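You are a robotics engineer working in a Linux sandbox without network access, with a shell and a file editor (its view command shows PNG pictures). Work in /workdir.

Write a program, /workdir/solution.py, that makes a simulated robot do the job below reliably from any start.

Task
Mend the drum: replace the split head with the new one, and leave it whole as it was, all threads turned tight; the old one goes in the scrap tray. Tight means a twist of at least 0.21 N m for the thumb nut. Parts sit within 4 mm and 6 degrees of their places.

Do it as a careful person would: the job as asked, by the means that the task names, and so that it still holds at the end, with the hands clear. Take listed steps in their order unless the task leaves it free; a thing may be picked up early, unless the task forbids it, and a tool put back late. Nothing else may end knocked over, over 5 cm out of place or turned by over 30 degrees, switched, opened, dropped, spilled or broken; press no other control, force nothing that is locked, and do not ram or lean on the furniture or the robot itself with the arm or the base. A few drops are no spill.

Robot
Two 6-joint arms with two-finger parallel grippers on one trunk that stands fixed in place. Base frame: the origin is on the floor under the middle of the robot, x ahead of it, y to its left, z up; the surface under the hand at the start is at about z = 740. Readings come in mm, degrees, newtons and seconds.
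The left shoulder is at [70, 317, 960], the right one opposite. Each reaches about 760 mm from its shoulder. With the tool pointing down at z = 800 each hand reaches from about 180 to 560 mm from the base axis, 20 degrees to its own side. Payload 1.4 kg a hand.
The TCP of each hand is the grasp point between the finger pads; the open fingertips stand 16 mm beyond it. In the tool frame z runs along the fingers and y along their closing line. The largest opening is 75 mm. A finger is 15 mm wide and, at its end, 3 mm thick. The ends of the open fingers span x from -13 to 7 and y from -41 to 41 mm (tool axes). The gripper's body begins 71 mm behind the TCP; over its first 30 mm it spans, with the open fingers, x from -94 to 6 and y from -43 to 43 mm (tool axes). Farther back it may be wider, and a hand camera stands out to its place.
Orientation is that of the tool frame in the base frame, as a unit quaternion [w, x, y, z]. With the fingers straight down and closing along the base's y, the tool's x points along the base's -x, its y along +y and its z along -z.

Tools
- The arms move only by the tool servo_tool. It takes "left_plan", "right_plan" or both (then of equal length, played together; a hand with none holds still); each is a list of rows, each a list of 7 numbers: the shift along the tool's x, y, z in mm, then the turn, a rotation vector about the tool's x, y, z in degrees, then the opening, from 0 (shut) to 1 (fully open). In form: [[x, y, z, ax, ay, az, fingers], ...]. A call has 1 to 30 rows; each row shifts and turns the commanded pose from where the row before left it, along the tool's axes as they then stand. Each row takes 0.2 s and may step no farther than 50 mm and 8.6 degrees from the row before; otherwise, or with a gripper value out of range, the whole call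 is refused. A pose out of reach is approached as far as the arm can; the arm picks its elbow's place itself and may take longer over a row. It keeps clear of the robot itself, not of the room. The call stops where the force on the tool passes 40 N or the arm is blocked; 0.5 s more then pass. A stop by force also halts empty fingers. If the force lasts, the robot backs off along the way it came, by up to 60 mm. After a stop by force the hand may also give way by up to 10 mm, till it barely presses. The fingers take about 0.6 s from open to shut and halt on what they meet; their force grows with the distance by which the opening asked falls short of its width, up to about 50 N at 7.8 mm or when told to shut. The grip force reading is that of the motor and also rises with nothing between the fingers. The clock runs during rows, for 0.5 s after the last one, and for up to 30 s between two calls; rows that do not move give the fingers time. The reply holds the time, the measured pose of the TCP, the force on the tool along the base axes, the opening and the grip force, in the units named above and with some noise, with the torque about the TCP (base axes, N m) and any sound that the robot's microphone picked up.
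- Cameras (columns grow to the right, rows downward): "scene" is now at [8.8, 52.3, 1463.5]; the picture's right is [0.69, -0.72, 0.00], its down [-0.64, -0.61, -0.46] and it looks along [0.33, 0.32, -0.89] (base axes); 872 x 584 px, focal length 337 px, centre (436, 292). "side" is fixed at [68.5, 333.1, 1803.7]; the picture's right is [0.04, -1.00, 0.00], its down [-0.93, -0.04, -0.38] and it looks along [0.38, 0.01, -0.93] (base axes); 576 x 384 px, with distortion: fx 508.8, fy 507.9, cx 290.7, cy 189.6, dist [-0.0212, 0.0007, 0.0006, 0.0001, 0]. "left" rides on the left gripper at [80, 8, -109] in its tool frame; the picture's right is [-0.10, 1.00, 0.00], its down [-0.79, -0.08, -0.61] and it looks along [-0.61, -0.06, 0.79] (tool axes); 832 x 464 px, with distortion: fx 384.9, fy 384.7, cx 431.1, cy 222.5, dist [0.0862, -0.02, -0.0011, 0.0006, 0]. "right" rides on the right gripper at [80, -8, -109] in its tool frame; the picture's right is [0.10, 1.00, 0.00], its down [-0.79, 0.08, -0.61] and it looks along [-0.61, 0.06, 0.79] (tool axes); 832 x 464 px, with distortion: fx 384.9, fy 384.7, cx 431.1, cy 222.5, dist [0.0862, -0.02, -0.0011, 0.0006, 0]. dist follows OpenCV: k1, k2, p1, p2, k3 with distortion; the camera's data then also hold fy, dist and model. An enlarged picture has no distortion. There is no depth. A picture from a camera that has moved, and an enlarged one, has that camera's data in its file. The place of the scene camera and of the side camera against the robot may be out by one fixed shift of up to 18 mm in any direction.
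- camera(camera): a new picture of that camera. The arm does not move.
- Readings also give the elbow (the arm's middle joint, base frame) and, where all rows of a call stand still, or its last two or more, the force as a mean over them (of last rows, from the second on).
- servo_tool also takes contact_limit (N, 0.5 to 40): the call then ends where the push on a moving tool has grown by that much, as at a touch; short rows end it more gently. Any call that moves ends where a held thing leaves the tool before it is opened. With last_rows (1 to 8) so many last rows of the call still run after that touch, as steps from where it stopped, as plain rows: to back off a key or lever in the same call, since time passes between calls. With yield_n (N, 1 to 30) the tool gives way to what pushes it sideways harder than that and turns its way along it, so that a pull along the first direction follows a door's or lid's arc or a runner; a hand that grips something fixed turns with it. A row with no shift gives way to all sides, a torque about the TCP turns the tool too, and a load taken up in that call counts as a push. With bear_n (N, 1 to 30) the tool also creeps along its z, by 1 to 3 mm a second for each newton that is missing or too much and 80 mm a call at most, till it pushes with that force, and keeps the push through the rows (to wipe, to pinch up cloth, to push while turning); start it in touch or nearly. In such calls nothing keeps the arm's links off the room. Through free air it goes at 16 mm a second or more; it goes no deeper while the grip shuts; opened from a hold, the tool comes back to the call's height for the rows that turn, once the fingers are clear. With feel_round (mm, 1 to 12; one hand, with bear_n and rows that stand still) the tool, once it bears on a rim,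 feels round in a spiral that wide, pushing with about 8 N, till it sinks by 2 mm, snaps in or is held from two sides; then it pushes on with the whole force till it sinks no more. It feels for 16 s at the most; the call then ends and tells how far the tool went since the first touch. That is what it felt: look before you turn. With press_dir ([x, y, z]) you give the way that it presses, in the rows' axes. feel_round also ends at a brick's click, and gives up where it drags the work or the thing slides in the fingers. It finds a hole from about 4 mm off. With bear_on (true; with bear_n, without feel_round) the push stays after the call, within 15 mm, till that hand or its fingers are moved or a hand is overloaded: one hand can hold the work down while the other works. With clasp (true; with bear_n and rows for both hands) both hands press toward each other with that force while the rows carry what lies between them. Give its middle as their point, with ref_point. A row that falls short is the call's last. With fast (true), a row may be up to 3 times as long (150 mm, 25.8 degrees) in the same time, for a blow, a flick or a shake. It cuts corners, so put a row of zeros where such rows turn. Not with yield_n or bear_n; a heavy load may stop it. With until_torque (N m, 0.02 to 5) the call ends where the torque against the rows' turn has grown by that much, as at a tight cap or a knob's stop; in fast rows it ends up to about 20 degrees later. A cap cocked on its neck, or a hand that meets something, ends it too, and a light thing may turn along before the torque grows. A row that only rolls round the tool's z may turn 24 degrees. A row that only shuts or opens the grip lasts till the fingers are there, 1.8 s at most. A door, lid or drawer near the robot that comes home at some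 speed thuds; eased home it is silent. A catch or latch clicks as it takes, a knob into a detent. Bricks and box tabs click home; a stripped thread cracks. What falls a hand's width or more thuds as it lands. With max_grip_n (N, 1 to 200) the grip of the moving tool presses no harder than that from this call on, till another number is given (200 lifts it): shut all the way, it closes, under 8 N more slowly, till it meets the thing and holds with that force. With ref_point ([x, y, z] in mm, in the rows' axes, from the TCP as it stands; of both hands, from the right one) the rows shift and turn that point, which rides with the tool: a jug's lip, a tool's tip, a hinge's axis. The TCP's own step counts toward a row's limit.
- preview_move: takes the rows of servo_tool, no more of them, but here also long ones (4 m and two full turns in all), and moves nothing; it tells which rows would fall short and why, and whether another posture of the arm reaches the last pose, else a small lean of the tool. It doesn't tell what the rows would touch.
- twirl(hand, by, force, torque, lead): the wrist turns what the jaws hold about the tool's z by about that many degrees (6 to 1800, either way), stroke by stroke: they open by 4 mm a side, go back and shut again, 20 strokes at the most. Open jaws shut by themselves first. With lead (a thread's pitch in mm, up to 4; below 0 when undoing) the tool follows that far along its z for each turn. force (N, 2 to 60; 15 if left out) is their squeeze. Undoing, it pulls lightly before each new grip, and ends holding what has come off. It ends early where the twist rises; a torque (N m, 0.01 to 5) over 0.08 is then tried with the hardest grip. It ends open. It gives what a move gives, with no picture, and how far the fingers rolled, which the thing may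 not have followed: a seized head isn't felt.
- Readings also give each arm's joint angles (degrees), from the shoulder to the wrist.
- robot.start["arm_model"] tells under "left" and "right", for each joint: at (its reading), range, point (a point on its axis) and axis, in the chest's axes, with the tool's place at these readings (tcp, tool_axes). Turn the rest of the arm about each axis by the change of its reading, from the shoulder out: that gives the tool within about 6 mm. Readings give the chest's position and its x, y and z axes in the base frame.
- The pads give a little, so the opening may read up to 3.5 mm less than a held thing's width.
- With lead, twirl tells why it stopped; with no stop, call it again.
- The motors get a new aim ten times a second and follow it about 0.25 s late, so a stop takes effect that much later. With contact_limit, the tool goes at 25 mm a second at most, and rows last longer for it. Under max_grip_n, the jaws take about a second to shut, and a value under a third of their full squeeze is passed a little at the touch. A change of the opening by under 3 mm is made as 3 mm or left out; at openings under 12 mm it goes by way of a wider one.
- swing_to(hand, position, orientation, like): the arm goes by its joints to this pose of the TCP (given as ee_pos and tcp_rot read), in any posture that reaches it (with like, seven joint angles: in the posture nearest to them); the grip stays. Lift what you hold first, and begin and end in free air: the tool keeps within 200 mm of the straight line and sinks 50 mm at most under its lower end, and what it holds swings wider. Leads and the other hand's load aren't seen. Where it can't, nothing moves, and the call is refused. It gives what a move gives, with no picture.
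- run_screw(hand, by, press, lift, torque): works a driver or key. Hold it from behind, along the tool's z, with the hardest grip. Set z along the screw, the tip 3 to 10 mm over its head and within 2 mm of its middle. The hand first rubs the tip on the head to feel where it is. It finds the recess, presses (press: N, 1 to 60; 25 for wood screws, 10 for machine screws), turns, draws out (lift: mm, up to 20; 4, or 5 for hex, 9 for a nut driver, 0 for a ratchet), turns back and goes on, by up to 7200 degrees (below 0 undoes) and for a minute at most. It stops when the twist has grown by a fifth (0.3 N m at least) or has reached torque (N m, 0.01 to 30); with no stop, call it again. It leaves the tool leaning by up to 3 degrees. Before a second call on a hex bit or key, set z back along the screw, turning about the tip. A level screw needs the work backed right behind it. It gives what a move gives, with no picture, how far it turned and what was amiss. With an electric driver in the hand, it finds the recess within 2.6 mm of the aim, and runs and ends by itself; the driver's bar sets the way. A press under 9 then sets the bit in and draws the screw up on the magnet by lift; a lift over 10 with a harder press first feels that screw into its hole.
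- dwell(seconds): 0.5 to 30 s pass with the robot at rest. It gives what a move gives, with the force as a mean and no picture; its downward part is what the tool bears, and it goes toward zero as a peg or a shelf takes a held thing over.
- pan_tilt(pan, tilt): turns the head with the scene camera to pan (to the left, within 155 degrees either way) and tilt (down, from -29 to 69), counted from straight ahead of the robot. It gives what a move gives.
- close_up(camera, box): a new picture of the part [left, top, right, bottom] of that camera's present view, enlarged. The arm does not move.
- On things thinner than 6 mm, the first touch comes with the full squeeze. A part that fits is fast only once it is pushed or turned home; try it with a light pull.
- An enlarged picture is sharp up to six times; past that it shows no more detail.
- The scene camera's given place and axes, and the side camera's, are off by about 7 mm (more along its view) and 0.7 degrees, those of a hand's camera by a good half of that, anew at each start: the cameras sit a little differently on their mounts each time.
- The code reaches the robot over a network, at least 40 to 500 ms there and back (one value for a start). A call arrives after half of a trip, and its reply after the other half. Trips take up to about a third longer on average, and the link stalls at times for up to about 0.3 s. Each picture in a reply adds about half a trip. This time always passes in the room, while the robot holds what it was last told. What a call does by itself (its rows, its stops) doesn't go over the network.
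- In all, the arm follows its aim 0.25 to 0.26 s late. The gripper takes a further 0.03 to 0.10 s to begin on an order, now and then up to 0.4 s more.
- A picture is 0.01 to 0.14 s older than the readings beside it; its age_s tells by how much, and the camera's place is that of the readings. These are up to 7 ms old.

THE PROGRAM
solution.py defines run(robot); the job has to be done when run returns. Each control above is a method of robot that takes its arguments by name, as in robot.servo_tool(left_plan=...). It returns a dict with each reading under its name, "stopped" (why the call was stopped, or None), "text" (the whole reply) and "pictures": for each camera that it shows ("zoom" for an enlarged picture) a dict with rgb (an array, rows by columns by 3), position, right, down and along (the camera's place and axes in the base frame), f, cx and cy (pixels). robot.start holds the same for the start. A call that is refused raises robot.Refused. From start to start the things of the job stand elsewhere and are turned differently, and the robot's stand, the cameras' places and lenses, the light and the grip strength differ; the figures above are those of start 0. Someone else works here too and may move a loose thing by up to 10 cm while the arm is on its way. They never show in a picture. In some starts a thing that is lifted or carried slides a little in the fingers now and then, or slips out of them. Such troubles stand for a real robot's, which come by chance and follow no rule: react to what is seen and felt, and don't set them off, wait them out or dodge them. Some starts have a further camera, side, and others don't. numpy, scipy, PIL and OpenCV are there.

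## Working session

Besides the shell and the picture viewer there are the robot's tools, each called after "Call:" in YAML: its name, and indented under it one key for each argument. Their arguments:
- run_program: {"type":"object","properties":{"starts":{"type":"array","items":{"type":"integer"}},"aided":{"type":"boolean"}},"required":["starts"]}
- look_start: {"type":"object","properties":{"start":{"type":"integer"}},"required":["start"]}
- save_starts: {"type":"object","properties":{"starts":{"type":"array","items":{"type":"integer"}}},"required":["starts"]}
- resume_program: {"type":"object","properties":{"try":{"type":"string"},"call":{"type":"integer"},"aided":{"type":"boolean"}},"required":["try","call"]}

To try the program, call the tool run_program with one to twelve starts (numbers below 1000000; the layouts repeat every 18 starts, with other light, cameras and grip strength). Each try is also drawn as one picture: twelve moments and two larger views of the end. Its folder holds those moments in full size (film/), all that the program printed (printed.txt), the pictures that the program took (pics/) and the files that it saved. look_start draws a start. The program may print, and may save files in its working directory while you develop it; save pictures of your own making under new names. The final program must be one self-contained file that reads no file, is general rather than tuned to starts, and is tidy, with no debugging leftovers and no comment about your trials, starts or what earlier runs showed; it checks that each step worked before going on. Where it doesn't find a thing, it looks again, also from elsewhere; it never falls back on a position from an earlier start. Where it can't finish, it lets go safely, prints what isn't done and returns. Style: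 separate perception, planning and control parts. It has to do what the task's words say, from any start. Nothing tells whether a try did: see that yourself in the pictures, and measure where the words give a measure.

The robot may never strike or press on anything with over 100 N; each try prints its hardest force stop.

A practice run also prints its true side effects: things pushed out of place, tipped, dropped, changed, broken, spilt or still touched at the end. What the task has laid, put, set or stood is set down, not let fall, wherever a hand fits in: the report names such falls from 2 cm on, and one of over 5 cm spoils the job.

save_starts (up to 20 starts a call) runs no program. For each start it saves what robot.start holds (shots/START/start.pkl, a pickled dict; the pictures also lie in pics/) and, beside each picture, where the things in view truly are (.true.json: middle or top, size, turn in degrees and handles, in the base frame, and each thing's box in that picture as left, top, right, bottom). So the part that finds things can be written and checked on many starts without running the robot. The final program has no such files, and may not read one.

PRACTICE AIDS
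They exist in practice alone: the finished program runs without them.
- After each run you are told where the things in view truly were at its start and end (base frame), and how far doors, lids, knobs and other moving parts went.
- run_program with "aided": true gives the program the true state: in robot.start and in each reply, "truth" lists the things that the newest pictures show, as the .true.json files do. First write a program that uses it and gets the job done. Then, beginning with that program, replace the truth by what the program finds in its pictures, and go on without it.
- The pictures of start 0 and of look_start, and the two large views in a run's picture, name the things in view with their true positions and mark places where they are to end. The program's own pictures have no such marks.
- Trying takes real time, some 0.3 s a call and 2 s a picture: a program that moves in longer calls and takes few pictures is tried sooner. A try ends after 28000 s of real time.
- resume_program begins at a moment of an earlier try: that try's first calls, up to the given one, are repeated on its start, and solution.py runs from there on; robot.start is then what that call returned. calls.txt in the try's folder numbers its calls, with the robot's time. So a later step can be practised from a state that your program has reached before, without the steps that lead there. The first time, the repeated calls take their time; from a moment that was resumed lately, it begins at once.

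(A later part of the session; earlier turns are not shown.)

```bash
cd /workdir && cat src/70_nuts.py src/75_hoop.py src/80_heads.py dev/devlib.py dev/lib3.py dev/e12.py
```

```text
# ======================================================================================
# The job: thumb nuts
# ======================================================================================

class NutWork:
    """Turns the thumb nut of one rod in strokes about its own axis."""

    FIRM = 24.0         # opening asked of fingers that hold the knob
    THREAD = 6.5        # mm, and so turns, from the seat to where the nut comes free
    HELD_BOX = (330, 90, 530, 290)

    def __init__(self, crew, i):
        self.crew, self.world, self.i = crew, crew.world, i
        self.strokes = plan_strokes(self.world, crew.reaches, i)
        if self.strokes is None:
            raise Unfinished("a thumb nut is out of reach")
        self.arm = crew.take_arm(self.strokes.side)
        self.strokes = plan_strokes(self.world, [self.arm.reach], i) or self.strokes
        self.azimuth = self.strokes.middle
        self.bias = {}
        note('NUT', i, self.strokes.__dict__)  #DBG

    def grip_pose(self, azimuth, rise=0.0):
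        return nut_grip(self.world.rod(self.i, self.world.nuts[self.i] + rise), azimuth, self.strokes.lean)

    def look(self):
        return self.crew.look_at_drum(self.arm)

    def approach(self, azimuth):
        self.azimuth = azimuth
        self.arm.travel(self.arm.joints(self.grip_pose(azimuth, 20)), NUT_CLEAR + 10)
        self.look()
        self.arm.glide(self.grip_pose(azimuth), step=8, free=True)

    def arc(self, azimuth, step, offset, drift=np.zeros(3)):
        """Read joint values that carry the hand round the nut, and by a drift, starting and ending gently."""
        count = int(abs(azimuth - self.azimuth) / step) + 2
        speed = np.minimum(np.minimum(np.arange(count), np.arange(count)[::-1]) + 1, 2.0)
        shares = np.cumsum(speed) / speed.sum()
        return list(self.arm.joints(np.array([shift(*(s * drift)) @ self.grip_pose(self.azimuth + s * (azimuth - self.azimuth))
                                              @ offset for s in shares])))

    def swing_back(self, azimuth):
        """Take the open fingers round the knob to where the next stroke begins."""
        bias = self.bias.get(azimuth, np.zeros(3))
        path = self.arc(azimuth, 24, shift(*bias))
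        self.arm.play(path + path[-1:], [NUT_CLEAR] * (len(path) + 1), fast=True)
        self.azimuth = azimuth
        miss = (inv(self.grip_pose(azimuth)) @ self.arm.tool)[:3, 3]
        self.bias[azimuth] = np.clip(bias - 0.5 * miss, -4, 4)
        note('   back miss', miss, 'bias', bias)  #DBG

    def stroke(self, azimuth, step=24.0, press=0.0, release=True, **options):
        """Close on the knob and turn it to an azimuth; returns the degrees that the fingers turned."""
        arm, start = self.arm, self.arm.tool
        miss = np.clip((inv(self.grip_pose(self.azimuth)) @ start)[:3, 3], -3, 3) * [1, 0, 1]
        astray = (self.world.home @ rod_pose(self.i))[:3, 3] - self.world.rod(self.i)
        homing = astray * min(0.4, 3 / (np.linalg.norm(astray) + 1)) * min(abs(azimuth - self.azimuth) / 90, 1)
        path = self.arc(azimuth, step, shift(*miss), homing + ((azimuth - self.azimuth) / 360 - press) * UP)
        if arm.opening > self.FIRM:
            arm.grip(self.FIRM)
        arm.play(path + path[-1:], fast=step > 8.5, **options)
        asked = azimuth - self.azimuth
        turned = asked + wrap(heading(arm.tool[:, 1]) - heading(start[:, 1]) - asked)
        self.azimuth += turned
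        self.world.nuts[self.i] = max(self.world.nuts[self.i] + turned / 360, NUT_SEAT)
        note('   stroke %.1f' % turned, 'astray', astray[:2], 'end miss', (inv(self.grip_pose(self.azimuth) @ shift(*miss)) @ arm.tool)[:3, 3], 'w', arm.width, 'M', arm.torque, 'F', arm.force)  #DBG
        if release:
            arm.grip(NUT_CLEAR)
        return turned

    def spin(self, degrees):
        """Turn a free-running nut by at least so many degrees; the fingers end open."""
        ends = (self.strokes.lo, self.strokes.hi)[::1 if degrees > 0 else -1]
        left = abs(degrees)
        while left > 0:
            if self.arm.opening > self.FIRM or abs(self.azimuth - ends[1]) < 20:
                self.swing_back(ends[0])
            left -= abs(self.stroke(ends[1], press=1.0 * (degrees < 0)))
            self.look()

    def in_hand(self):
        return inv(self.arm.tool) @ shift(*self.world.rod(self.i, self.world.nuts[self.i]))

    def measure_held(self, guess):
        fit = self.crew.held(self.arm, NUT, guess, (3, 0.5, 2, 0.7, 4, 0.1), PINCH, self.HELD_BOX)
        note('   true', truth_of(self.crew.robot, 'thumb nut', self.arm.tool[:3, 3]), 'est', apply(self.arm.tool @ fit.T, [0, 0, 18.6]))  #DBG
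        return fit.T if fit.support > 0.2 else guess

    def carry_pose(self, foot, azimuth, nut):
        """The tool pose that has the held nut's foot at a point."""
        R = tool_turn(azimuth, self.strokes.lean)
        return shift(*(foot - apply(R, nut[:3, 3]))) @ R

    def take_off(self):
        arm, world, i = self.arm, self.world, self.i
        self.approach(self.strokes.lo)
        self.stroke(self.strokes.lo + 40, step=4, release=False)
        self.look()  #DBG
        self.spin(360 * (self.THREAD + 0.3))
        world.nuts[i] = NUT_SEAT + self.THREAD
        self.swing_back(self.strokes.middle - 15)
        self.stroke(self.strokes.middle + 15, step=8, release=False)
        nut = self.in_hand()
        del world.nuts[i]
        arm.glide(shift(z=8) @ arm.tool, step=3)
        self.crew.look(arm, "drum", world.drum(), doubts=((1.5, 0.7),), others=[(NUT, inv(arm.mount) @ nut)])
        arm.glide(shift(z=20) @ arm.tool, step=8, free=True)
        return self.measure_held(nut)

    def stand(self, nut, name, keep_out):
        arm, world = self.arm, self.world
        arm.reach.load = rim_balls(nut, 8, (0,))

        def grips(place):
            return [self.carry_pose(place, heading(place - arm.kin.base) + a, nut) for a in (0, -25, 25, -50, 50, -80, 80)]
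        place, T = next(spots(arm.reach, free_places(world, KNOB_RADIUS + 10, NUT_HEIGHT, world.rod(self.i), keep_out), grips, 60))
        note('  spot', place)  #DBG
        arm.travel(arm.joints(shift(z=20) @ T))
        nut = self.measure_held(nut)
        T = self.carry_pose(place, heading(T[:, 1]) - 90, nut)
        arm.lower(T)
        arm.relax()
        world.estimator.put(name, shift(*apply(arm.tool, nut[:3, 3])), (2, 2, 0.01))
        arm.grip(33)
        arm.grip(55)
        arm.reach.load = np.zeros((0, 4))
        arm.glide(shift(z=30) @ arm.tool, step=10)
        world.standing[name] = (KNOB_RADIUS, NUT_HEIGHT)
        return self.crew.look(arm, name, NUT, box=(310, 30, 550, 270))

    def pick(self, name):
        arm, world = self.arm, self.world
        foot = world.place(name)[:3, 3]
        azimuths = heading(foot - arm.kin.base) + np.array([0, -25, 25, -50, 50, -80, 80])
        q = arm.joints(np.array([nut_grip(foot, a, self.strokes.lean) for a in azimuths]))
        azimuth = azimuths[np.argmax(arm.reach.room(q, 55, [name, "table"]) > 10)]
        arm.travel(arm.joints(nut_grip(foot + 30 * UP, azimuth, self.strokes.lean)), 55)
        self.crew.look(arm, name, NUT, doubts=((2, 0), (8, 0)), box=(310, 30, 550, 270))
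        T = nut_grip(world.place(name)[:3, 3], azimuth, self.strokes.lean)
        arm.glide(T, step=8, free=True)
        note('   pick miss', (inv(T) @ arm.tool)[:3, 3])  #DBG
        nut = inv(arm.tool) @ world.place(name)
        nut[1, 3] = 0
        arm.grip(33)
        arm.grip(self.FIRM)
        del world.standing[name]
        arm.reach.load = rim_balls(nut, 8, (0,))
        arm.glide(shift(z=30) @ arm.tool, step=10, free=True)
        return self.measure_held(nut)

    def put_on(self, nut):
        arm, world, i = self.arm, self.world, self.i
        self.azimuth = self.strokes.middle
        offset = np.zeros(3)
        arm.travel(arm.joints(self.carry_pose(world.rod(i, ROD_TOP + 14), self.azimuth, nut)))
        for attempt in range(12):
            nut = self.measure_held(nut)
            self.crew.look(arm, "drum", world.drum(), doubts=((1.5, 0.7), (6, 5), (40, 15)), others=[(NUT, inv(arm.mount) @ nut)])
            T = self.carry_pose(world.rod(i, ROD_TOP) + offset, self.azimuth, nut)
            arm.glide(shift(z=-12) @ T, step=3)
            miss = apply(arm.tool, nut[:3, 3]) - world.rod(i, ROD_TOP)
            note('INSERT', attempt, offset, 'miss', miss, 'F', arm.force)  #DBG
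            if miss[2] < -4.5:
                break
            offset = (offset - miss * [0.6, 0.6, 0]) if attempt % 2 == 0 else 1.5 * direction(60 * attempt)
            arm.glide(shift(z=12) @ T, step=5)
        arm.reach.load = np.zeros((0, 4))
        world.nuts[i] = NUT_SEAT + self.THREAD
        self.stroke(self.strokes.lo, step=8, press=2)
        self.look()


# ======================================================================================
# The job: the hoop
# ======================================================================================

class HoopWork:
    """Carries the hoop by a pinch on its wall."""

    def __init__(self, crew, side, grip):
        self.crew, self.world, self.grip = crew, crew.world, grip
        self.arm = crew.take_arm(side)
        self.hoop = None            # its pose in the tool's frame

    def measure_held(self):
        fit = self.crew.held(self.arm, HOOP, self.hoop, (3, 0.5, 2, 2, 3, 1.5), PINCH)
        note('   true', truth_of(self.crew.robot, 'drum hoop'), 'est', apply(self.arm.tool @ fit.T, [0, 0, 12]), heading((self.arm.tool @ fit.T)[:, 0]))  #DBG
        if fit.support > 0.25:
            self.hoop = fit.T
        return fit.support > 0.25

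    def take(self, name, level, look):
        """Pinch the hoop where it lies, on the drum or on the table, and lift it."""
        arm, world = self.arm, self.world
        _, hoop = plan_hoop_grip(arm.reach, world.place(name, level), self.grip, ("table", name, *FITTED[:2]))
        quarter = inv(world.place(name, level)) @ hoop
        arm.travel(arm.joints(shift(z=35) @ hoop @ self.grip), HOOP_CLEAR)
        look()
        hoop = world.place(name, level) @ quarter
        arm.glide(hoop @ self.grip, step=6, free=True)
        miss = (inv(hoop @ self.grip) @ arm.tool)[:3, 3]
        note('   hoop miss', miss)  #DBG
        self.hoop = shift(y=miss[1]) @ inv(arm.tool) @ hoop
        arm.grip(0)
        arm.glide(shift(z=35) @ arm.tool, step=4, free=True)
        arm.reach.load = hoop_load(self.hoop)
        return self.measure_held()

    def let_go(self):
        self.arm.relax()
        self.arm.grip(HOOP_CLEAR)
        self.arm.reach.load = np.zeros((0, 4))
        self.arm.glide(shift(z=40) @ self.arm.tool, step=10)

    def take_off(self):
        self.take("drum", HOOP_SEAT, lambda: self.crew.look_at_drum(self.arm))
        self.world.hoop_on = False
        self.crew.look_at_drum(self.arm, (HOOP, self.hoop))

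    def park(self, spot):
        arm, world = self.arm, self.world
        size = world.standing.pop("hoop")
        arm.travel(arm.joints(shift(z=25) @ spot @ inv(self.hoop)))
        self.measure_held()
        arm.lower(spot @ inv(self.hoop))
        world.estimator.put("hoop", arm.tool @ self.hoop, (3, 3, 2))
        self.let_go()
        world.standing["hoop"] = size
        return self.look()

    def look(self):
        return self.crew.look(self.arm, "hoop", HOOP, doubts=((2, 1), (8, 5), (40, 15)))

    def put_on(self):
        """Thread the four ears over the rods."""
        arm, world = self.arm, self.world
        del world.standing["hoop"]
        _, seated = plan_hoop_grip(arm.reach, world.place("drum", HOOP_SEAT), self.grip, FITTED)
        quarter, lead = inv(world.place("drum", HOOP_SEAT)) @ seated, np.eye(4)

        def goal(height):
            return world.place("drum", height) @ quarter @ lead @ inv(self.hoop)

        def holes():
            """How far each hole is from its rod's foot."""
            self.measure_held()
            self.crew.look_at_drum(arm, (HOOP, self.hoop))
            off = inv(world.place("drum") @ quarter) @ arm.tool @ self.hoop
            return off, np.array([(off @ rod_pose(i) - rod_pose(i))[:3, 3] for i in range(4)])

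        arm.travel(arm.joints(goal(ROD_TOP + 20)))
        holes()
        for attempt in range(10):
            arm.glide(goal(ROD_TOP + 4), step=3, free=True)
            off, misses = holes()
            note('HOVER', attempt, misses.ravel())  #DBG
            if np.linalg.norm(misses[:, :2], axis=1).max() < 1.4 + 0.2 * attempt:
                arm.glide(goal(HOOP_SEAT - 3), step=2)
                misses = holes()[1]
                note('DOWN', attempt, misses.ravel(), arm.force)  #DBG
                if misses[:, 2].max() < ROD_TOP - 8:
                    self.let_go()
                    world.hoop_on = True
                    return self.crew.look_at_drum(arm)
            lead = lead @ upright(-0.6 * off[0, 3], -0.6 * off[1, 3], 0, -0.6 * heading(off[:, 0]))
            arm.glide(goal(ROD_TOP + 20), step=6)
        return None


# ======================================================================================
# The job: the heads
# ======================================================================================

class HeadWork:
    """Carries a head by its edge, with the hand coming from the side."""

    def __init__(self, crew, source, target):
        self.crew, self.world = crew, crew.world
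        _, self.taking, self.leaving = plan_head_move(self.world, crew.reaches, source, target)
        if self.taking is None:
            raise Unfinished(f"no arm can carry a head from the {source} to the {target}")
        self.arm = crew.take_arm(self.taking.side)
        _, *grips = plan_head_move(self.world, [self.arm.reach], source, target)
        self.taking, self.leaving = grips if grips[0] else (self.taking, self.leaving)
        note('HEAD', source, self.taking.side, self.taking.roll, self.taking.azimuth, self.taking.pitch, self.leaving.azimuth, self.leaving.pitch)  #DBG
        self.head = None            # its pose in the tool's frame

    def enter(self, name, level, depth, look):
        """Bring the open fingers round the head's edge; returns where that edge is."""
        arm, grip = self.arm, self.taking

        def edge():
            return grip.edge(self.world.place(name, level)[:3, 3])
        arm.travel(arm.joints(grip.pose(edge() + 25 * UP, -25, HEAD_CLEAR)), HEAD_CLEAR)
        look()
        arm.glide(grip.pose(edge() - 4 * UP, -20, HEAD_CLEAR), step=6, free=True)
        look()
        T = grip.pose(edge() - 4 * UP, depth, HEAD_CLEAR)
        arm.glide(T, step=4)
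        note('   enter miss', (inv(T) @ arm.tool)[:3, 3], arm.force)  #DBG
        return edge()

    def aligned(self, depth):
        """Pose in the tool's frame of a head that lies flat between the pads."""
        flat = SideGrip(self.arm.side, self.taking.roll, 0, 0)
        return inv(flat.pose(flat.edge(np.zeros(3)), depth, HEAD_HEIGHT))

    def measure_held(self):
        fit = self.crew.held(self.arm, HEAD, self.head, (3, 1.5, 3, 6, 0.1, 2), TIPS)
        note('   true', truth_of(self.crew.robot, self.what), 'est', apply(self.arm.tool @ fit.T, [0, 0, 8]), 'guess', apply(self.arm.tool @ self.head, [0, 0, 8]), 'w', self.arm.width)  #DBG
        self.arm.reach.load = rim_balls(self.head, HEAD_RADIUS, (0,))

    def take_old(self):
        arm, grip = self.arm, self.taking
        self.what = 'split head'  #DBG
        self.enter("drum", HEAD_SEAT, SHALLOW - 2, lambda: self.crew.look_at_drum(arm))
        arm.picture()  #DBG
        arm.grip(0)
        arm.picture(); note('   closed', arm.width, truth_of(self.crew.robot, self.what))  #DBG
        arm.glide(shift(z=160 * np.sin(np.radians(grip.pitch)) + 30) @ arm.tool, step=5, free=True)
        self.world.head_on = False
        self.head = self.aligned(SHALLOW)
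        self.measure_held()

    def leave_in_tray(self):
        """Stand the far edge on the tray's floor, then lower the near edge on the lower finger."""
        arm, world, grip = self.arm, self.world, self.leaving

        def touching():
            T = grip.pose(tray_edge(world, grip), SHALLOW, HEAD_HEIGHT)
            return shift(z=TABLE + TRAY_FLOOR - apply(T, arm.reach.load[:, :3])[:, 2].min()) @ T
        arm.travel(arm.joints(shift(z=35) @ touching()))
        self.measure_held()
        self.crew.look(arm, "tray", TRAY, doubts=((0, 0), (8, 3), (40, 15)), others=[(HEAD, inv(arm.mount) @ self.head)])
        arm.glide(shift(z=-5) @ touching(), step=5)
        arm.picture(); note('   touching', truth_of(self.crew.robot, self.what))  #DBG
        arm.reach.load = np.zeros((0, 4))
        arm.grip(24)
        arm.grip(HEAD_CLEAR)
        edge, rises = tray_edge(world, grip), np.arange(10.0, 30, 3)
        free = arm.reach.ease([grip.pose(edge + rise * UP, SHALLOW, HEAD_CLEAR) for rise in rises], HEAD_CLEAR) > 3
        rise = rises[np.argmax(free)] if free.any() else rises[-1]
        arm.glide(grip.pose(edge + rise * UP, SHALLOW, HEAD_CLEAR), step=5)
        arm.picture(); note('   low', rise, truth_of(self.crew.robot, self.what))  #DBG
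        arm.glide(grip.pose(edge + (rise + 4) * UP, -12, HEAD_CLEAR), step=4)
        arm.glide(grip.pose(edge + 70 * UP, -12, HEAD_CLEAR), step=10)
        arm.picture(); note('   left', truth_of(self.crew.robot, self.what))  #DBG

    def look_at_new(self):
        return self.crew.look(self.arm, "new head", HEAD, NEW_HEAD_LEVEL, doubts=((0, 0), (8, 0), (40, 0)))

    def take_new(self):
        arm, world, grip = self.arm, self.world, self.taking
        self.what = 'new head'  #DBG
        arm.travel(plan_view(arm.reach, arm.mount, world.place("new head", 40)[:3, 3], 0, 280, 40), Arm.FULL_WIDTH)
        self.look_at_new()
        edge = self.enter("new head", NEW_HEAD_LEVEL, DEEP, self.look_at_new)
        arm.glide(grip.pose(edge + 135 * np.sin(np.radians(grip.pitch)) * UP, DEEP, HEAD_HEIGHT), step=4)
        arm.picture(); note('   raised', truth_of(self.crew.robot, self.what))  #DBG
        arm.grip(0)
        arm.glide(shift(z=45) @ arm.tool, step=8, free=True)
        world.standing["new head"] = (71, NEW_HEAD_LEVEL + HEAD_HEIGHT)
        self.head = self.aligned(DEEP)
        self.measure_held()

    def lay_on_shell(self):
        """Hook the far side of the collar over the shell, then let the near side down on the lower finger."""
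        arm, world, grip = self.arm, self.world, self.leaving

        def hooking(beyond, above):
            """The tool pose that has the collar's far lip so far beyond and above the shell's far rim."""
            lying = grip.turn @ self.head
            lip = apply(lying, SHELL_RADIUS * unit((grip.ahead @ lying[:3, :3]) * [1, 1, 0]))
            return shift(*(world.place("drum", SHELL_TOP + above)[:3, 3] + (SHELL_RADIUS + beyond) * grip.ahead - lip)) @ grip.turn
        arm.travel(arm.joints(hooking(4, 35)))
        for above in (8, -10):
            self.measure_held()
            self.crew.look_at_drum(arm, (HEAD, self.head))
            arm.glide(hooking(4, above), step=4)
        arm.picture(); note('   beyond', truth_of(self.crew.robot, self.what), truth_of(self.crew.robot, 'small drum shell'))  #DBG
        arm.glide(hooking(-1, -11), step=2)
        arm.picture(); note('   hooked', truth_of(self.crew.robot, self.what), truth_of(self.crew.robot, 'small drum shell'))  #DBG
        arm.reach.load = np.zeros((0, 4))
        arm.grip(24)
        arm.grip(HEAD_CLEAR)
        edge = grip.edge(world.place("drum", HEAD_SEAT)[:3, 3])
        over_rim = SHELL_TOP - HEAD_SEAT + 6
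        for rise, depth, step in ((over_rim + DEEP * np.sin(np.radians(grip.pitch)), DEEP, 4), (over_rim, 4, 3), (-3, 4, 3),
                                  (-3, -20, 5), (30, -25, 10)):
            arm.glide(grip.pose(edge + rise * UP, depth, HEAD_CLEAR), step=step)
            arm.picture(); note('   step', rise, depth, truth_of(self.crew.robot, self.what), truth_of(self.crew.robot, 'small drum shell'))  #DBG
        world.head_on = True


# ---- development only
import pickle as _pickle, time as _time
np.set_printoptions(precision=2, suppress=True, linewidth=220)
LOG=[]; _notes=open('notes.txt','w')
def note(*a): print(*a,file=_notes,flush=True)
class Logged:
    def __init__(self, robot):
        self._r=robot; self.start=robot.start; self.Refused=robot.Refused; self.n=0; self.t0=_time.time(); self.truth=robot.start.get('truth')
        LOG.append(('start',{}, self._strip(robot.start)))
    def _strip(self,r):
        o={k:v for k,v in r.items() if k!='pictures'}
        o['pictures']={c:{a:b for a,b in p.items() if a!='rgb'} for c,p in r.get('pictures',{}).items()}
        return o
    def __getattr__(self,name):
        f=getattr(self._r,name)
        def g(**kw):
            r=f(**kw); self.n+=1; Logged.count=self.n
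            LOG.append((name,kw,self._strip(r)))
            self.truth=r.get('truth',self.truth)
            extra=[l for l in r['text'].split('\n') if not l.startswith(('left_','right_','t:','chest','head pan','left joints','right joints'))]
            if name not in ('camera','close_up') and (extra or r.get('stopped')): note('   #',self.n,name,r.get('stopped'),extra)
            return r
        return g
Logged.count=0
def dump(): _pickle.dump(LOG,open('log.pkl','wb'))
def draw(pic,shape,T,others=(),img=None,col=None):
    if img is None: img=np.ascontiguousarray(pic.rgb[...,::-1]).copy()
    rows,px,n,s=visible_edges(pic,shape,T,others)
    cols=[(0,0,255),(0,255,0),(255,0,0),(255,0,255),(255,255,0),(0,160,255)]
    for r,p in zip(rows,px):
        cv2.circle(img,tuple(np.rint(p*16).astype(int)),12,col or cols[int(r[9])%6],-1,cv2.LINE_AA,4)
    return img
def things(robot,name):
    t=robot.truth; t=t['things'] if isinstance(t,dict) else t
    return [x for x in t if x['name']==name and 'centre' in x]
def show(arm,tag='',T=None):
    note(tag,'#',Logged.count,'t',arm.reply['t'],'p',arm.tool[:3,3].round(1),*(('miss',(arm.tool[:3,3]-T[:3,3]).round(1)) if T is not None else ()),'lead',(arm.command-arm.q).round(2),'F',arm.force.round(1),'M',arm.torque,'w',arm.width,arm.reply[arm.side+'_grip_force'])
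def truth_of(robot,name,near=None):
    t=robot.truth
    if t is None: return None
    ts=things(robot,name)
    if not ts: return None
    x=min(ts,key=lambda n:flat_distance(n['centre'],near)) if near is not None else ts[0]
    return x['centre'],x['yaw'],x['tilt']
def seen(crew,arm,name,pic,shape,guess,cov,fit,others,mm):
    W=crew.world; P=W.place(name)
    tn={'drum':'small drum shell','hoop':'drum hoop','tray':'scrap tray','old head':'split head'}.get(name,'thumb nut' if name.startswith('nut') else name)
    note(' look',name,mm,'#',Logged.count,'sup %.2f n %d sur %.1f'%(fit.support,fit.count,fit.surprise),'d',untwist(inv(guess)@fit.T).round(1),'est',P[:2,3].round(1),'%.1f'%heading(P[:,0]),'true',truth_of(crew.robot,tn,P[:3,3]))
    cv2.imwrite(f'o{Logged.count:04d}.jpg',draw(pic,shape,fit.T,others),[1,70])
class _P(_pickle.Pickler):
    def persistent_id(self,o):
        if isinstance(o,Logged): return 'robot'
        if isinstance(o,type) and globals().get(o.__name__) is o and o.__module__==Crew.__module__: return 'C:'+o.__name__
        if any(o is v for v in (NUT,HOOP,HEAD,TRAY)): return 'G:'+[k for k in ('NUT','HOOP','HEAD','TRAY') if globals()[k] is o][0]
    def reducer_override(self,o):
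        if type(o).__module__==Crew.__module__ and not isinstance(o,type): return (object.__new__,(type(o),),o.__dict__)
        return NotImplemented
def checkpoint(name,*objs):
    import copyreg
    class P(_P):
        def reducer_override(self,o):
            if type(o).__module__==Crew.__module__ and not isinstance(o,type): return (copyreg._reconstructor,(type(o),object,None),{k:({a:b for a,b in v.items() if a!='pictures'} if k=='reply' else v) for k,v in o.__dict__.items()})
            return NotImplemented
    with open(f'ck_{name}.pkl','wb') as f: P(f).dump((Logged.count,objs))
    note('CHECKPOINT',name,Logged.count)
def restore(robot,path):
    class U(_pickle.Unpickler):
        def persistent_load(self,i): return robot if i=='robot' else globals()[i[2:]]
    n,objs=U(open(path,'rb')).load(); robot.n=Logged.count=n
    return objs
def run(robot):
    robot=Logged(robot)
    try: main(robot)
    except BaseException:
        import traceback; note(traceback.format_exc()); raise
    finally: dump(); note('real',_time.time()-robot.t0)
def phase_nuts_off(crew):
    W=crew.world
    crew.survey()
    plans={i:plan_strokes(W,crew.reaches,i) for i in range(4)}
    crew.take_arm(plans[0].side)
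    side,grip,spot=plan_hoop(W,crew.reaches); note('HOOP SPOT',side,spot[:3,3])
    W.stand('hoop',spot,EAR_REACH-8,HOOP_HEIGHT)
    keep=head_room(W,crew.reaches)
    for i in sorted(range(4),key=lambda i:plans[i].side!=plans[0].side):
        n=NutWork(crew,i); nut=n.take_off(); n.stand(nut,f'nut {i}',keep); note('STOOD',i,n.arm.reply['t'])
    return side,grip,spot
def view(crew,arm,name,z=70,**kw):
    arm.travel(plan_view(arm.reach,arm.mount,crew.world.place(name,z)[:3,3],**kw),75)
def main(robot):
    crew=Crew(robot); W=crew.world
    side,grip,spot=phase_nuts_off(crew); checkpoint('nuts',crew,side,grip,spot)
    h=HoopWork(crew,side,grip); h.take_off(); h.park(spot); checkpoint('hoop',crew,side,grip,spot)
    o=HeadWork(crew,'drum','tray'); o.take_old(); checkpoint('old held',crew,side,grip,spot,o); o.leave_in_tray()
    view(crew,o.arm,'drum'); crew.look_at_drum(o.arm); checkpoint('old',crew,side,grip,spot)
    o=HeadWork(crew,'rest','drum'); o.take_new(); checkpoint('new held',crew,side,grip,spot,o); o.lay_on_shell()
    view(crew,o.arm,'drum'); crew.look_at_drum(o.arm); checkpoint('new',crew,side,grip,spot)
    h=HoopWork(crew,side,grip); h.take('hoop',0,h.look); h.put_on(); checkpoint('hoop on',crew)
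```

```bash
cd /workdir && cat dev/mock.py dev/off.py dev/mockall.sh build.sh; ls dev runs | head -120; sed -n 1,60p runs/018_start0/notes.txt | cut -c1-220
```

```text
# offline dry run: perfect arm, no pictures
import sys
exec(open('/workdir/dev/off.py').read())
N=[]; OUT=[]
def note(*a): N.append(' '.join(str(x) for x in a))
def truth_of(*a): return None
def checkpoint(*a): note('CK',a[0])
class Logged: count=0
class Mock:
    def __init__(s): s.start=START; s.r=dict(START); s.r['stopped']=None; s.r['text']=''; s.t=0
    def servo_tool(s,left_plan=None,right_plan=None,**kw):
        side,rows=('left',left_plan) if left_plan else ('right',right_plan)
        T=pose(Rotation.from_quat(s.r[side+'_tcp_rot'],scalar_first=True).as_matrix(),s.r[side+'_ee_pos'])
        for r in rows: T=T@twist(np.array(r[:6]))
        s.t+=0.2*len(rows)+0.9
        s.r=dict(s.r); s.r[side+'_ee_pos']=T[:3,3]; s.r[side+'_tcp_rot']=Rotation.from_matrix(T[:3,:3]).as_quat(scalar_first=True); s.r[side+'_grip_width']=rows[-1][6]*75; s.r['t']=round(s.t)
        return s.r
def survey(self):
    W0,_=make(LAYOUT); W=self.world
    for a in self.arms.values(): self.park(a)
    W.table,W.leaflet,W.map_shift,W.standing=W0.table,W0.leaflet,W0.map_shift,W0.standing; W.surveyed=W0.place('drum')[:3,3]-W0.map_shift
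    for n in ('drum','new head','tray'): W.estimator.put(n,W0.place(n))
    W.home=W.place('drum')
Crew.survey=survey
Crew.calibrate=lambda self,arm: self.calibrated.add(arm.side)
def _fit(T): f=Fit(T); f.support=0.6; return f
Crew.look=lambda self,*a,**k: _fit(np.eye(4))
Crew.held=lambda self,arm,shape,guess,*a,**k: _fit(guess)
Arm.picture=lambda *a,**k: None
Arm.FRICTION=Arm.FRICTION*1e-3
Arm.lower=lambda self,T,*a,**k: (self.glide(T),0.0)[1]
_play=Arm.play
def play(self,path,*a,**k):
    m=self.kin.margin(np.array(path)).min()
    if m<1: note('MARGIN',round(m,1),sys._getframe(2).f_code.co_name)
    return _play(self,path,*a,**k)
Arm.play=play
exec(open(sys.argv[1]).read())
for LAYOUT in [int(a) for a in sys.argv[2:]] or sorted(maps()):
    N.clear(); t=time.time(); robot=Mock()
    try: main(robot)
    except Exception as e:
        import traceback; N.append('ERROR '+traceback.format_exc()[-500:])
    keep=[]; 
    for i,l in enumerate(N):
        if l.startswith(('MARGIN','ERROR','HEAD','HOOP','  spot')) or l.startswith('   route') and (float(l.split()[-1])>0 or 'None' in l): keep.append(l.strip()+(' @%d'%i if 'route' in l else ''))
    print(LAYOUT,'t',robot.t.__round__(),'cpu %.0f'%(time.time()-t),' | '.join(keep))
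    open(f'/tmp/mock{LAYOUT}.txt','w').write('\n'.join(N))
import pickle,sys,glob,time,os
def note(*a): pass
exec(''.join(open(f).read() for f in sorted(glob.glob('/workdir/src/*.py'))))
np.set_printoptions(precision=1, suppress=True, linewidth=220)
START=pickle.load(open('/workdir/shots/0/start.pkl','rb'))
def maps():
    if os.path.exists('/workdir/dev/maps.pkl'): return pickle.load(open('/workdir/dev/maps.pkl','rb'))
    out={}
    for f in sorted(glob.glob('/workdir/runs/01[34]_start*/scene.pkl')):
        data,t=pickle.load(open(f,'rb'))[0]; t=t['things'] if isinstance(t,dict) else t
        pic=head_picture(data); D=find_drum(pic,pic.pose); col=Colours(pic,pic.pose,D); H=find_new_head(pic,pic.pose,col,D); Tr=find_tray(pic,pic.pose,col)
        if H is None: H=upright(686,167,771); continue
        rt=[(D,118,105),(H,100,47)]; w,l=map_table(pic,pic.pose,col,rt); b=table_outline(w)
        for d2,_ in pickle.load(open(f,'rb'))[1:]:
            p2=head_picture(d2); w|=b&map_table(p2,p2.pose,Colours(p2,p2.pose,D),rt)[0]
        c=[x for x in t if x['name']=='drum hoop'][0]['centre']
        out[int(f.split('start')[1].split('/')[0])%18]=(D,H,Tr,w,l,np.r_[np.array(c[:2])-D[:2,3],0])
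    pickle.dump(out,open('/workdir/dev/maps.pkl','wb')); return out
def make(k):
    D,H,Tr,w,l,s=maps()[k]; W=World(); W.map_shift=s; W.table=distance_from(~w); W.leaflet=distance_from(l)
    R=[]
    for side in ('left','right'):
        kin=Kinematics(START,side); W.estimator.add_arm(side,kin); R.append(Reach(W,side,kin))
    for n,T in (('drum',D),('new head',H),('tray',Tr)): W.estimator.put(n,shift(*s)@T)
    W.standing['new head']=(HEAD_RADIUS,47)
    return W,R
cd /workdir; (python3 dev/mock.py $1 0 2 4 6 8 10 13 15 17 > /tmp/a.txt &  python3 dev/mock.py $1 1 3 5 7 9 12 14 16 > /tmp/b.txt; wait); cat /tmp/a.txt /tmp/b.txt | sed 's/ 740\.//g; s/| spot \[[^]]*\] //g; s/\. / /g' | cut -c1-330
#!/bin/bash
# usage: build.sh [dev files...]
cd /workdir; cat src/*.py "$@" > solution.py; python3 -c "import ast;ast.parse(open('solution.py').read())"
dev:
devlib.py
e1.py
e10.py
e11.py
e12.py
e2.py
e3.py
e4.py
e5.py
e6.py
e7.py
e8.py
e9.py
explib.py
explib2.py
kin.py
lib3.py
maps.pkl
mock.py
mockall.sh
model0.py
mont.py
off.py
p1.py
p2.py
p3.py
p4.py
p5.py
p6.py
r1.py
s1.py
s2.py
s3.py
s4.py
t1.py
t2.py
t3.py
t4.py
t5.py
t6.py
t7.py
t8.py
t9.py
tools.py
vis.py

runs:
002_start0
003_start0
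004_start0
005_start0
006_start0
007_start1
008_start1
009_start1
010_start1
011_start1
012_start1
012_start3
012_start5
012_start7
013_start18
013_start19
013_start20
013_start21
013_start22
013_start23
013_start24
013_start25
013_start30
013_start35
014_start26
014_start27
014_start28
014_start29
014_start31
014_start32
014_start33
014_start34
016_start1
016_start2
016_start29
017_start1
017_start114
017_start29
018_start0
018_start1
018_start12
018_start14
018_start17
018_start2
018_start29
018_start5
   route 0 0.0
   route 0 0.0
   route 0 0.0
   route 0 0.0
drum 0.5683389574249824 [np.float32(0.5352794), np.float32(0.36163783), np.float32(0.3312543)]
head 0.5122149022610549 [np.float32(1.0), np.float32(0.61600983), np.float32(0.5318603)]
tray 0.6385153027370676 [np.float32(1.0220877)]
   route 0 0.0
fingers 0.895743644460973 [-7.32  0.97  4.88  0.44 -0.2  -0.29]
 look drum 0 # 13 sup 0.62 n 829 sur 5.6 d [ -1.3  46.6 -10.4   5.4   2.6   1.4] est [399.9 328.4] 44.8 true ([390.0, 350.0, 783.0], -90.0, 0)
   route 0 0.0
 look drum 0 # 15 sup 0.67 n 901 sur 1.5 d [ 4.5  0.6  2.4  0.5 -0.8 -0.1] est [399.7 342.5] 44.7 true ([390.0, 350.0, 783.0], -90.0, 0)
   route 0 0.0
 look drum 0 # 17 sup 0.52 n 858 sur 4.9 d [-1.1 -0.3  2.1  0.   0.3  0.3] est [403.2 341.8] 44.7 true ([390.0, 350.0, 783.0], -90.0, 0)
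   route 0 0.0
 look drum 0 # 19 sup 0.68 n 865 sur 0.5 d [ 0.2 -0.2  0.3  0.  -0.1 -0.1] est [405.9 343.1] 44.2 true ([390.0, 350.0, 783.0], -90.0, 0)
   route 0 0.0
 look drum 0 # 21 sup 0.64 n 964 sur 9.2 d [ 0.7  3.4 -1.   0.2  0.1  0.1] est [405.8 343. ] 44.2 true ([390.0, 350.0, 783.0], -90.0, 0)
   route 0 0.0
 look drum 0 # 23 sup 0.51 n 865 sur 3.5 d [ 0.   0.9 -0.1  0.1 -0.1 -0.2] est [405.4 342.7] 44.4 true ([390.0, 350.0, 783.0], -90.0, 0)
errors [-0.08 -0.05 -0.01 -4.92 -2.84  1.12 -6.38 -0.65  3.16 -0.   -0.03 -0.01  0.51  0.38 -0.18 -0.1  -0.5   0.34] drum [405.28 342.52]
  hoop options [(-2, 'l', array([364., 558.])), (0, 'l', array([340., 642.])), (-10, 'l', array([388., 786.]))]
HOOP SPOT left [388. 786. 740.]
  head plan drum right -90 72 10
  head plan tray right -90 54 32
  head plan rest left 90 -3 10
  head plan drum left 90 60 14
NUT 0 {'side': 'left', 'lean': 0, 'lo': np.float64(-90.01710475361011), 'hi': np.float64(119.98289524638989), 'middle': np.float64(14.982895246389887), 'span': np.float64(210.0)}
   route 0 0.0
 look drum 2 # 25 sup 0.56 n 837 sur 1.2 d [ 1.5  1.  -0.1 -0.1 -0.1  0.2] est [405.3 342.5] 44.2 true ([390.0, 350.0, 783.0], -90.0, 0)
   stroke 39.8 astray [ 0.24 -1.77] end miss [ 0.71 -0.11  0.01] w 28.1 M [-0.05  0.08 -0.04] F [-5.4 -0.7 -1.3]
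 look drum 2 # 29 sup 0.43 n 409 sur 0.1 d [-0.2 -0.   0.  -0.  -0.   0.1] est [405.2 344.1] 44.4 true ([390.0, 350.0, 783.0], -90.0, 0)
   stroke 169.4 astray [ 0.49 -1.7 ] end miss [0.69 0.08 0.12] w 28.1 M [ 0.37 -0.4  -0.13] F [-0.8  0.1  0. ]
 look drum 2 # 32 sup 0.41 n 401 sur 2.1 d [-0.4  0.7  0.4  0.2  0.1  0. ] est [405. 344.] 44.4 true ([390.0, 350.0, 783.0], -90.0, 0)
   back miss [0.6  1.01 1.36] bias [0. 0. 0.]
   stroke 209.3 astray [ 0.68 -1.95] end miss [ 2.45 -0.37  0.19] w 28.1 M [ 0.21 -0.32 -0.06] F [4.7 0.9 0.4]
 look drum 2 # 37 sup 0.40 n 403 sur 0.3 d [-0.1  0.1  0.1  0.   0.  -0.1] est [404.8 344.3] 44.3 true ([390.0, 350.0, 783.0], -90.0, 0)
   back miss [-0.16 -0.5   0.59] bias [-0.3  -0.5  -0.68]
   stroke 209.6 astray [ 0.52 -1.82] end miss [ 2.16 -0.06 -0.15] w 28.1 M [ 0.05  0.   -0.08] F [4.3 1.5 0.7]
 look drum 2 # 42 sup 0.41 n 406 sur 0.2 d [0.1 0.1 0.1 0.  0.  0.1] est [404.8 344.3] 44.2 true ([390.0, 350.0, 783.0], -90.0, 0)
   back miss [-0.05  0.56  1.67] bias [-0.22 -0.25 -0.97]
   stroke 209.7 astray [ 0.54 -2.15] end miss [ 1.98  0.09 -0.08] w 28.1 M [ 0.07  0.01 -0.08] F [ 7.8  2.2 -0.4]
 look drum 2 # 47 sup 0.40 n 412 sur 0.0 d [-0.1  0.3  0.   0.   0.   0.1] est [404.9 344.5] 44.3 true ([390.0, 350.0, 783.0], -90.0, 0)
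   back miss [ 0.68 -0.99 -0.04] bias [-0.19 -0.53 -1.81]
   stroke 209.6 astray [ 0.84 -2.38] end miss [ 1.31  0.07 -0.21] w 28.1 M [ 0.18 -0.28 -0.06] F [3.9 0.6 0.6]
 look drum 2 # 52 sup 0.41 n 411 sur 0.1 d [0.  0.2 0.1 0.  0.  0.2] est [404.7 344.7] 44.4 true ([390.0, 350.0, 783.0], -90.0, 0)
   back miss [-0.2  -0.05  0.18] bias [-0.54 -0.03 -1.79]
   stroke 209.4 astray [ 1.2  -2.83] end miss [1.53 0.09 0.34] w 28.1 M [ 0.21 -0.4  -0.08] F [3.5 1.6 0.6]
 look drum 2 # 57 sup 0.41 n 412 sur 0.1 d [ 0.  -0.2  0.1 -0.  -0.   0.1] est [404.6 344.9] 44.6 true ([390.0, 351.0, 783.0], -89.0, 0)
   back miss [ 0.58 -0.31  0.33] bias [-0.44 -0.01 -1.88]
   stroke 209.7 astray [ 1.16 -2.83] end miss [ 0.64 -0.01  0.09] w 28.1 M [ 0.1   0.03 -0.03] F [5.1 1.1 1.9]
 look drum 2 # 62 sup 0.42 n 412 sur 0.2 d [-0.1  0.1  0.1 -0.   0.   0.1] est [404.7 344.8] 44.7 true ([390.0, 351.0, 783.0], -89.0, 0)
   back miss [0.46 0.36 0.23] bias [-0.73  0.15 -2.05]
   stroke 209.8 astray [ 1.57 -3.08] end miss [ 1.28 -0.24 -0.02] w 28.1 M [ 0.06  0.07 -0.05] F [6.5 2.3 0. ]
 look drum 2 # 67 sup 0.42 n 418 sur 0.6 d [ 0.1 -0.  -0.1 -0.1  0.   0. ] est [404.4 344.9] 44.8 true ([390.0, 351.0, 783.0], -89.0, 0)
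   back miss [-0.09  0.72  0.1 ] bias [-0.96 -0.04 -2.16]
   stroke 209.6 astray [ 1.58 -3.26] end miss [ 1.02 -0.09  0.07] w 28.1 M [ 0.28 -0.44 -0.08] F [4.4 1.3 1.3]
 look drum 2 # 72 sup 0.42 n 415 sur 0.2 d [-0.1 -0.   0.  -0.1  0.   0.1] est [404.4 345. ] 44.8 true ([390.0, 351.0, 783.0], -89.0, 0)
   back miss [-0.81 -0.87 -0.21] bias [-0.92 -0.4  -2.21]
   stroke 209.6 astray [ 1.85 -3.4 ] end miss [ 1.22 -0.05  0.27] w 28.1 M [ 0.11 -0.16 -0.05] F [3.9 1.2 1.4]
```

View /workdir/start0/pics/000_scene.png

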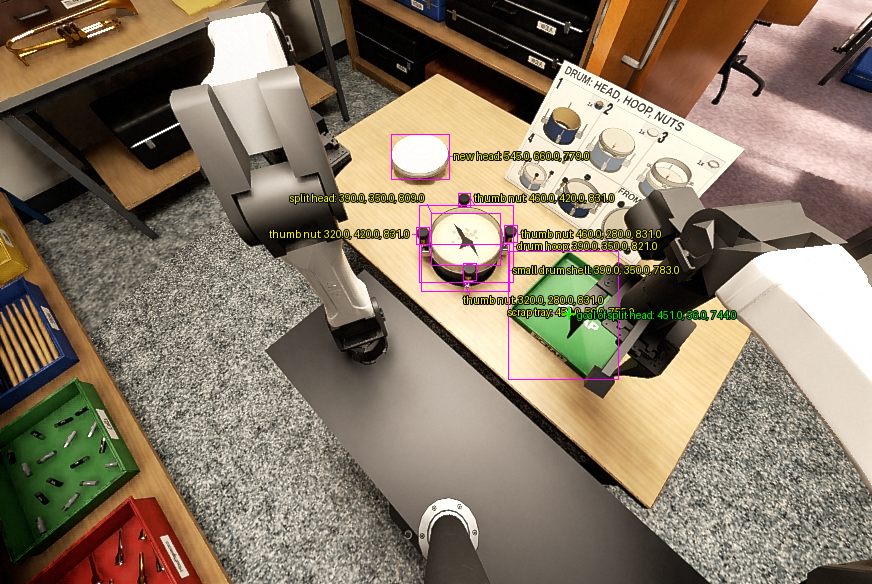

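```bash
cd /workdir && ls runs/017_start1 | head -12; cat dev/e11.py | head -60; grep -n -E "INSERT|TIGHT|tight|torque|DOWN" runs/01[67]_start*/notes.txt | cut -c1-210 | head -60
```

```text
calls.txt
ck_down.pkl
ck_off.pkl
ck_on.pkl
ck_picked.pkl
ck_stood.pkl
film
film.png
log.pkl
notes.txt
o0009.jpg
o0011.jpg
def main(robot):
    crew=Crew(robot); W=crew.world
    crew.survey()
    far=W.place('new head')[0,3]<665
    i=(max if far else min)(range(4),key=lambda i:W.rod(i)[0])
    n=NutWork(crew,i); s=n.strokes; arm=n.arm
    def tr(tag):
        robot.camera(camera=arm.side); note(tag,'Mz',arm.torque[2],'lead',(arm.command-arm.q).round(2),truth_of(robot,'thumb nut',arm.tool[:3,3]),truth_of(robot,'drum hoop'))
    nut=n.take_off(); tr('OFF'); checkpoint('off',crew,n,nut)
    n.stand(nut,'nut 0',[]); tr('STOOD'); checkpoint('stood',crew,n)
    nut=n.pick('nut 0'); checkpoint('picked',crew,n,nut)
    n.put_on(nut); tr('ON'); checkpoint('on',crew,n)
    while W.nuts[i]-NUT_SEAT>1.3:
        n.swing_back(s.hi); n.stroke(s.lo,press=1); n.look(); tr('run %.2f'%(W.nuts[i]-NUT_SEAT))
    checkpoint('down',crew,n)
    for k in range(14):
        if n.azimuth-s.lo<30 or arm.opening>30: arm.grip(NUT_CLEAR); n.look(); n.swing_back(s.hi)
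        n.stroke(s.lo,6,release=False,until_torque=0.25); tr('until %.2f'%(W.nuts[i]-NUT_SEAT))
        if arm.reply['stopped']:
            for m in range(6):
                n.stroke(n.azimuth-7,4,release=False); tr('step')
                if arm.torque[2]<0.15 and m>0 or arm.torque[2]>0.42: break
            if arm.torque[2]>0.25: break
    arm.grip(NUT_CLEAR); n.look(); tr('open')
runs/016_start1/notes.txt:25:   # 24 servo_tool stopped in row 21 (left hand): the torque grew by the amount asked; the commanded pose is now the measured one ['stopped in row 21 (left hand): the torque grew by
runs/016_start1/notes.txt:30:   # 28 servo_tool stopped in row 3 (left hand): the torque grew by the amount asked; the commanded pose is now the measured one ['stopped in row 3 (left hand): the torque grew by t
runs/016_start2/notes.txt:27:   # 26 servo_tool stopped in row 11 (left hand): the torque grew by the amount asked; the commanded pose is now the measured one ['stopped in row 11 (left hand): the torque grew by
runs/016_start2/notes.txt:32:   # 30 servo_tool stopped in row 3 (left hand): the torque grew by the amount asked; the commanded pose is now the measured one ['stopped in row 3 (left hand): the torque grew by t
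runs/017_start1/notes.txt:112:INSERT 0 [0. 0. 0.] miss [ 1.87 -1.27 -8.07] F [ 1.6 -0.5  4. ]
runs/017_start1/notes.txt:188:   # 266 servo_tool stopped in row 11 (left hand): the torque grew by the amount asked; the commanded pose is now the measured one ['stopped in row 11 (left hand): the torque grew 
runs/017_start114/notes.txt:85:INSERT 0 [0. 0. 0.] miss [ 0.51 -1.17 -0.44] F [-0.8  1.9  4.9]
runs/017_start114/notes.txt:89:INSERT 1 [-0.31  0.7   0.  ] miss [ 1.15 -1.2  -0.44] F [ 3.7 -4.4  8.5]
runs/017_start114/notes.txt:93:INSERT 2 [0.75 1.3  0.  ] miss [-0.26 -0.03 -0.58] F [ 1.  -1.3  6.8]
runs/017_start114/notes.txt:97:INSERT 3 [0.91 1.32 0.  ] miss [-0.25  0.64 -0.54] F [ 3.  -5.5  7.8]
runs/017_start114/notes.txt:101:INSERT 4 [-1.5  0.   0. ] miss [-1.89 -3.34 -0.13] F [ 3.9 -4.7  9.5]
runs/017_start114/notes.txt:105:INSERT 5 [-0.36  2.01  0.  ] miss [-0.58 -1.99 -0.35] F [ 5.2 -6.  10.1]
runs/017_start114/notes.txt:109:INSERT 6 [ 0.75 -1.3   0.  ] miss [-1.71 -2.1  -0.14] F [ 4.3 -5.4  8.6]
runs/017_start114/notes.txt:113:INSERT 7 [ 1.77 -0.04  0.  ] miss [-0.64 -4.83  0.04] F [ 3.5 -6.8  6.3]
runs/017_start114/notes.txt:117:INSERT 8 [0.75 1.3  0.  ] miss [-2.46 -3.2   0.07] F [ 5.  -7.   5.9]
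runs/017_start114/notes.txt:121:INSERT 9 [2.23 3.22 0.  ] miss [ 0.08 -0.83 -0.43] F [ 1.8 -3.9  8.3]
runs/017_start114/notes.txt:125:INSERT 10 [-1.5  0.   0. ] miss [-2.62 -1.9  -0.54] F [ 4.3 -4.5  8.2]
runs/017_start114/notes.txt:129:INSERT 11 [0.07 1.14 0.  ] miss [-2.19 -2.36 -0.49] F [ 3.6 -5.2  7.5]
runs/017_start114/notes.txt:177:   # 226 servo_tool stopped in row 9 (left hand): the torque grew by the amount asked; the commanded pose is now the measured one ['stopped in row 9 (left hand): the torque grew 
```

```bash
cd /workdir && grep -l -E "until_torque" dev/e*.py; grep -l "torque grew" runs/*/notes.txt runs/*/printed.txt 2>/dev/null; cat runs/018_start0/printed.txt | head -20; tail -30 runs/018_start0/notes.txt | cut -c1-200
```

```text
dev/e10.py
dev/e11.py
runs/016_start1/notes.txt
runs/016_start2/notes.txt
runs/017_start1/notes.txt
runs/017_start114/notes.txt
   step 30 -25 ([387.0, 345.0, 809.0], -5.0, 0) ([386.0, 344.0, 783.0], -92.0, 0)
   route 1 0.0
 look drum 2 # 428 sup 0.47 n 387 sur 3.5 d [ 1.7  3.6 -0.   0.   0.   0.9] est [402.5 336.3] 42.0 true ([386.0, 344.0, 783.0], -92.0, 0)
CHECKPOINT new 428
   route 0 0.0
 look hoop 2 # 430 sup 0.61 n 199 sur 1.2 d [ 1.7 -1.3  0.1 -0.1 -0.1  0. ] est [388.8 779.9] 179.7 true ([374.0, 782.0, 752.0], -139.0, 0)
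   hoop miss [-0.49  2.01 -1.93]
 held # 434 sup 0.45 n 128 moved [-4.53  0.07 -1.65  0.11 -0.19  1.99] origin [-7.46  0.06 -1.48] tilt 2.7
   true ([373.0, 770.0, 772.0], -144.0, 3) est [387.39 769.92 773.87] 177.63848576108748
   route 2 0.0
 held # 436 sup 0.61 n 128 moved [-0.19 -0.07 -0.45  0.1   0.45  0.14] origin [-0.25 -0.11 -0.28] tilt 1.5
   true ([385.0, 339.0, 855.0], -99.0, 1) est [400.56 334.15 854.17] -137.52835583346484
 look drum 2 # 437 sup 0.45 n 132 sur 0.4 d [-1.  -0.4 -0.  -0.   0.  -0.3] est [401.6 339.2] 42.8 true ([386.0, 344.0, 783.0], -92.0, 0)
 held # 439 sup 0.61 n 128 moved [ 0.03 -0.05 -0.07 -0.02  0.07  0.03] origin [ 0.01 -0.04 -0.1 ] tilt 0.8
   true ([385.0, 342.0, 839.0], -99.0, 1) est [400.5  336.68 838.07] -137.3780370458584
 look drum 2 # 440 sup 0.29 n 90 sur 0.0 d [ 0.1  0.1  0.  -0.   0.   0.1] est [401.1 338.5] 42.4 true ([386.0, 344.0, 783.0], -92.0, 0)
 look drum 6 # 440 sup 0.29 n 91 sur 0.0 d [ 0.1  0.1  0.  -0.   0.   0.1] est [401.1 338.5] 42.4 true ([386.0, 344.0, 783.0], -92.0, 0)
 look drum 40 # 440 sup 0.29 n 91 sur 0.0 d [ 0.1  0.1  0.  -0.   0.   0.1] est [401.1 338.5] 42.4 true ([386.0, 344.0, 783.0], -92.0, 0)
HOVER 0 [ 1.79  1.24 87.49  1.5   0.94 86.31  1.81  0.64 84.7   2.11  0.94 85.88]
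 held # 443 sup 0.61 n 129 moved [ 0.53  0.04 -0.42  0.14 -0.03  0.06] origin [ 0.43 -0.01 -0.22] tilt 0.4
   true ([386.0, 343.0, 840.0], -99.0, 0) est [401.04 338.5  839.73] -137.95038001160103
 look drum 2 # 444 sup 0.32 n 99 sur 0.1 d [ 0.4  0.2  0.  -0.   0.   0.1] est [401.1 338.5] 42.4 true ([386.0, 344.0, 783.0], -92.0, 0)
HOVER 1 [ 0.54 -0.75 88.28  1.42  0.13 88.19  0.55  1.02 87.17 -0.34  0.14 87.26]
 held # 446 sup 0.62 n 128 moved [ 1.53  0.21 -0.83  0.05  0.34  1.01] origin [ 0.17  0.1  -0.72] tilt 0.5
   true ([386.0, 344.0, 821.0], -99.0, 0) est [401.08 338.97 820.96] -139.3180704809698
 look drum 2 # 447 sup 0.36 n 67 sur 5.9 d [ 1.9 -2.   0.8 -0.1 -0.2  0.3] est [401.3 338.9] 42.6 true ([386.0, 344.0, 783.0], -92.0, 0)
DOWN 1 [ 1.86 -5.96 69.41  5.69 -2.28 68.07  2.01  1.54 67.05 -1.82 -2.14 68.39] [-0.7  0.2  3.2]
 look drum 2 # 451 sup 0.46 n 360 sur 7.3 d [-2.2  1.7 -0.8  0.   0.2 -0.2] est [403.3 338.4] 42.9 true ([386.0, 344.0, 783.0], -92.0, 0)
CHECKPOINT hoop on 451
real 1334.9486532211304
```

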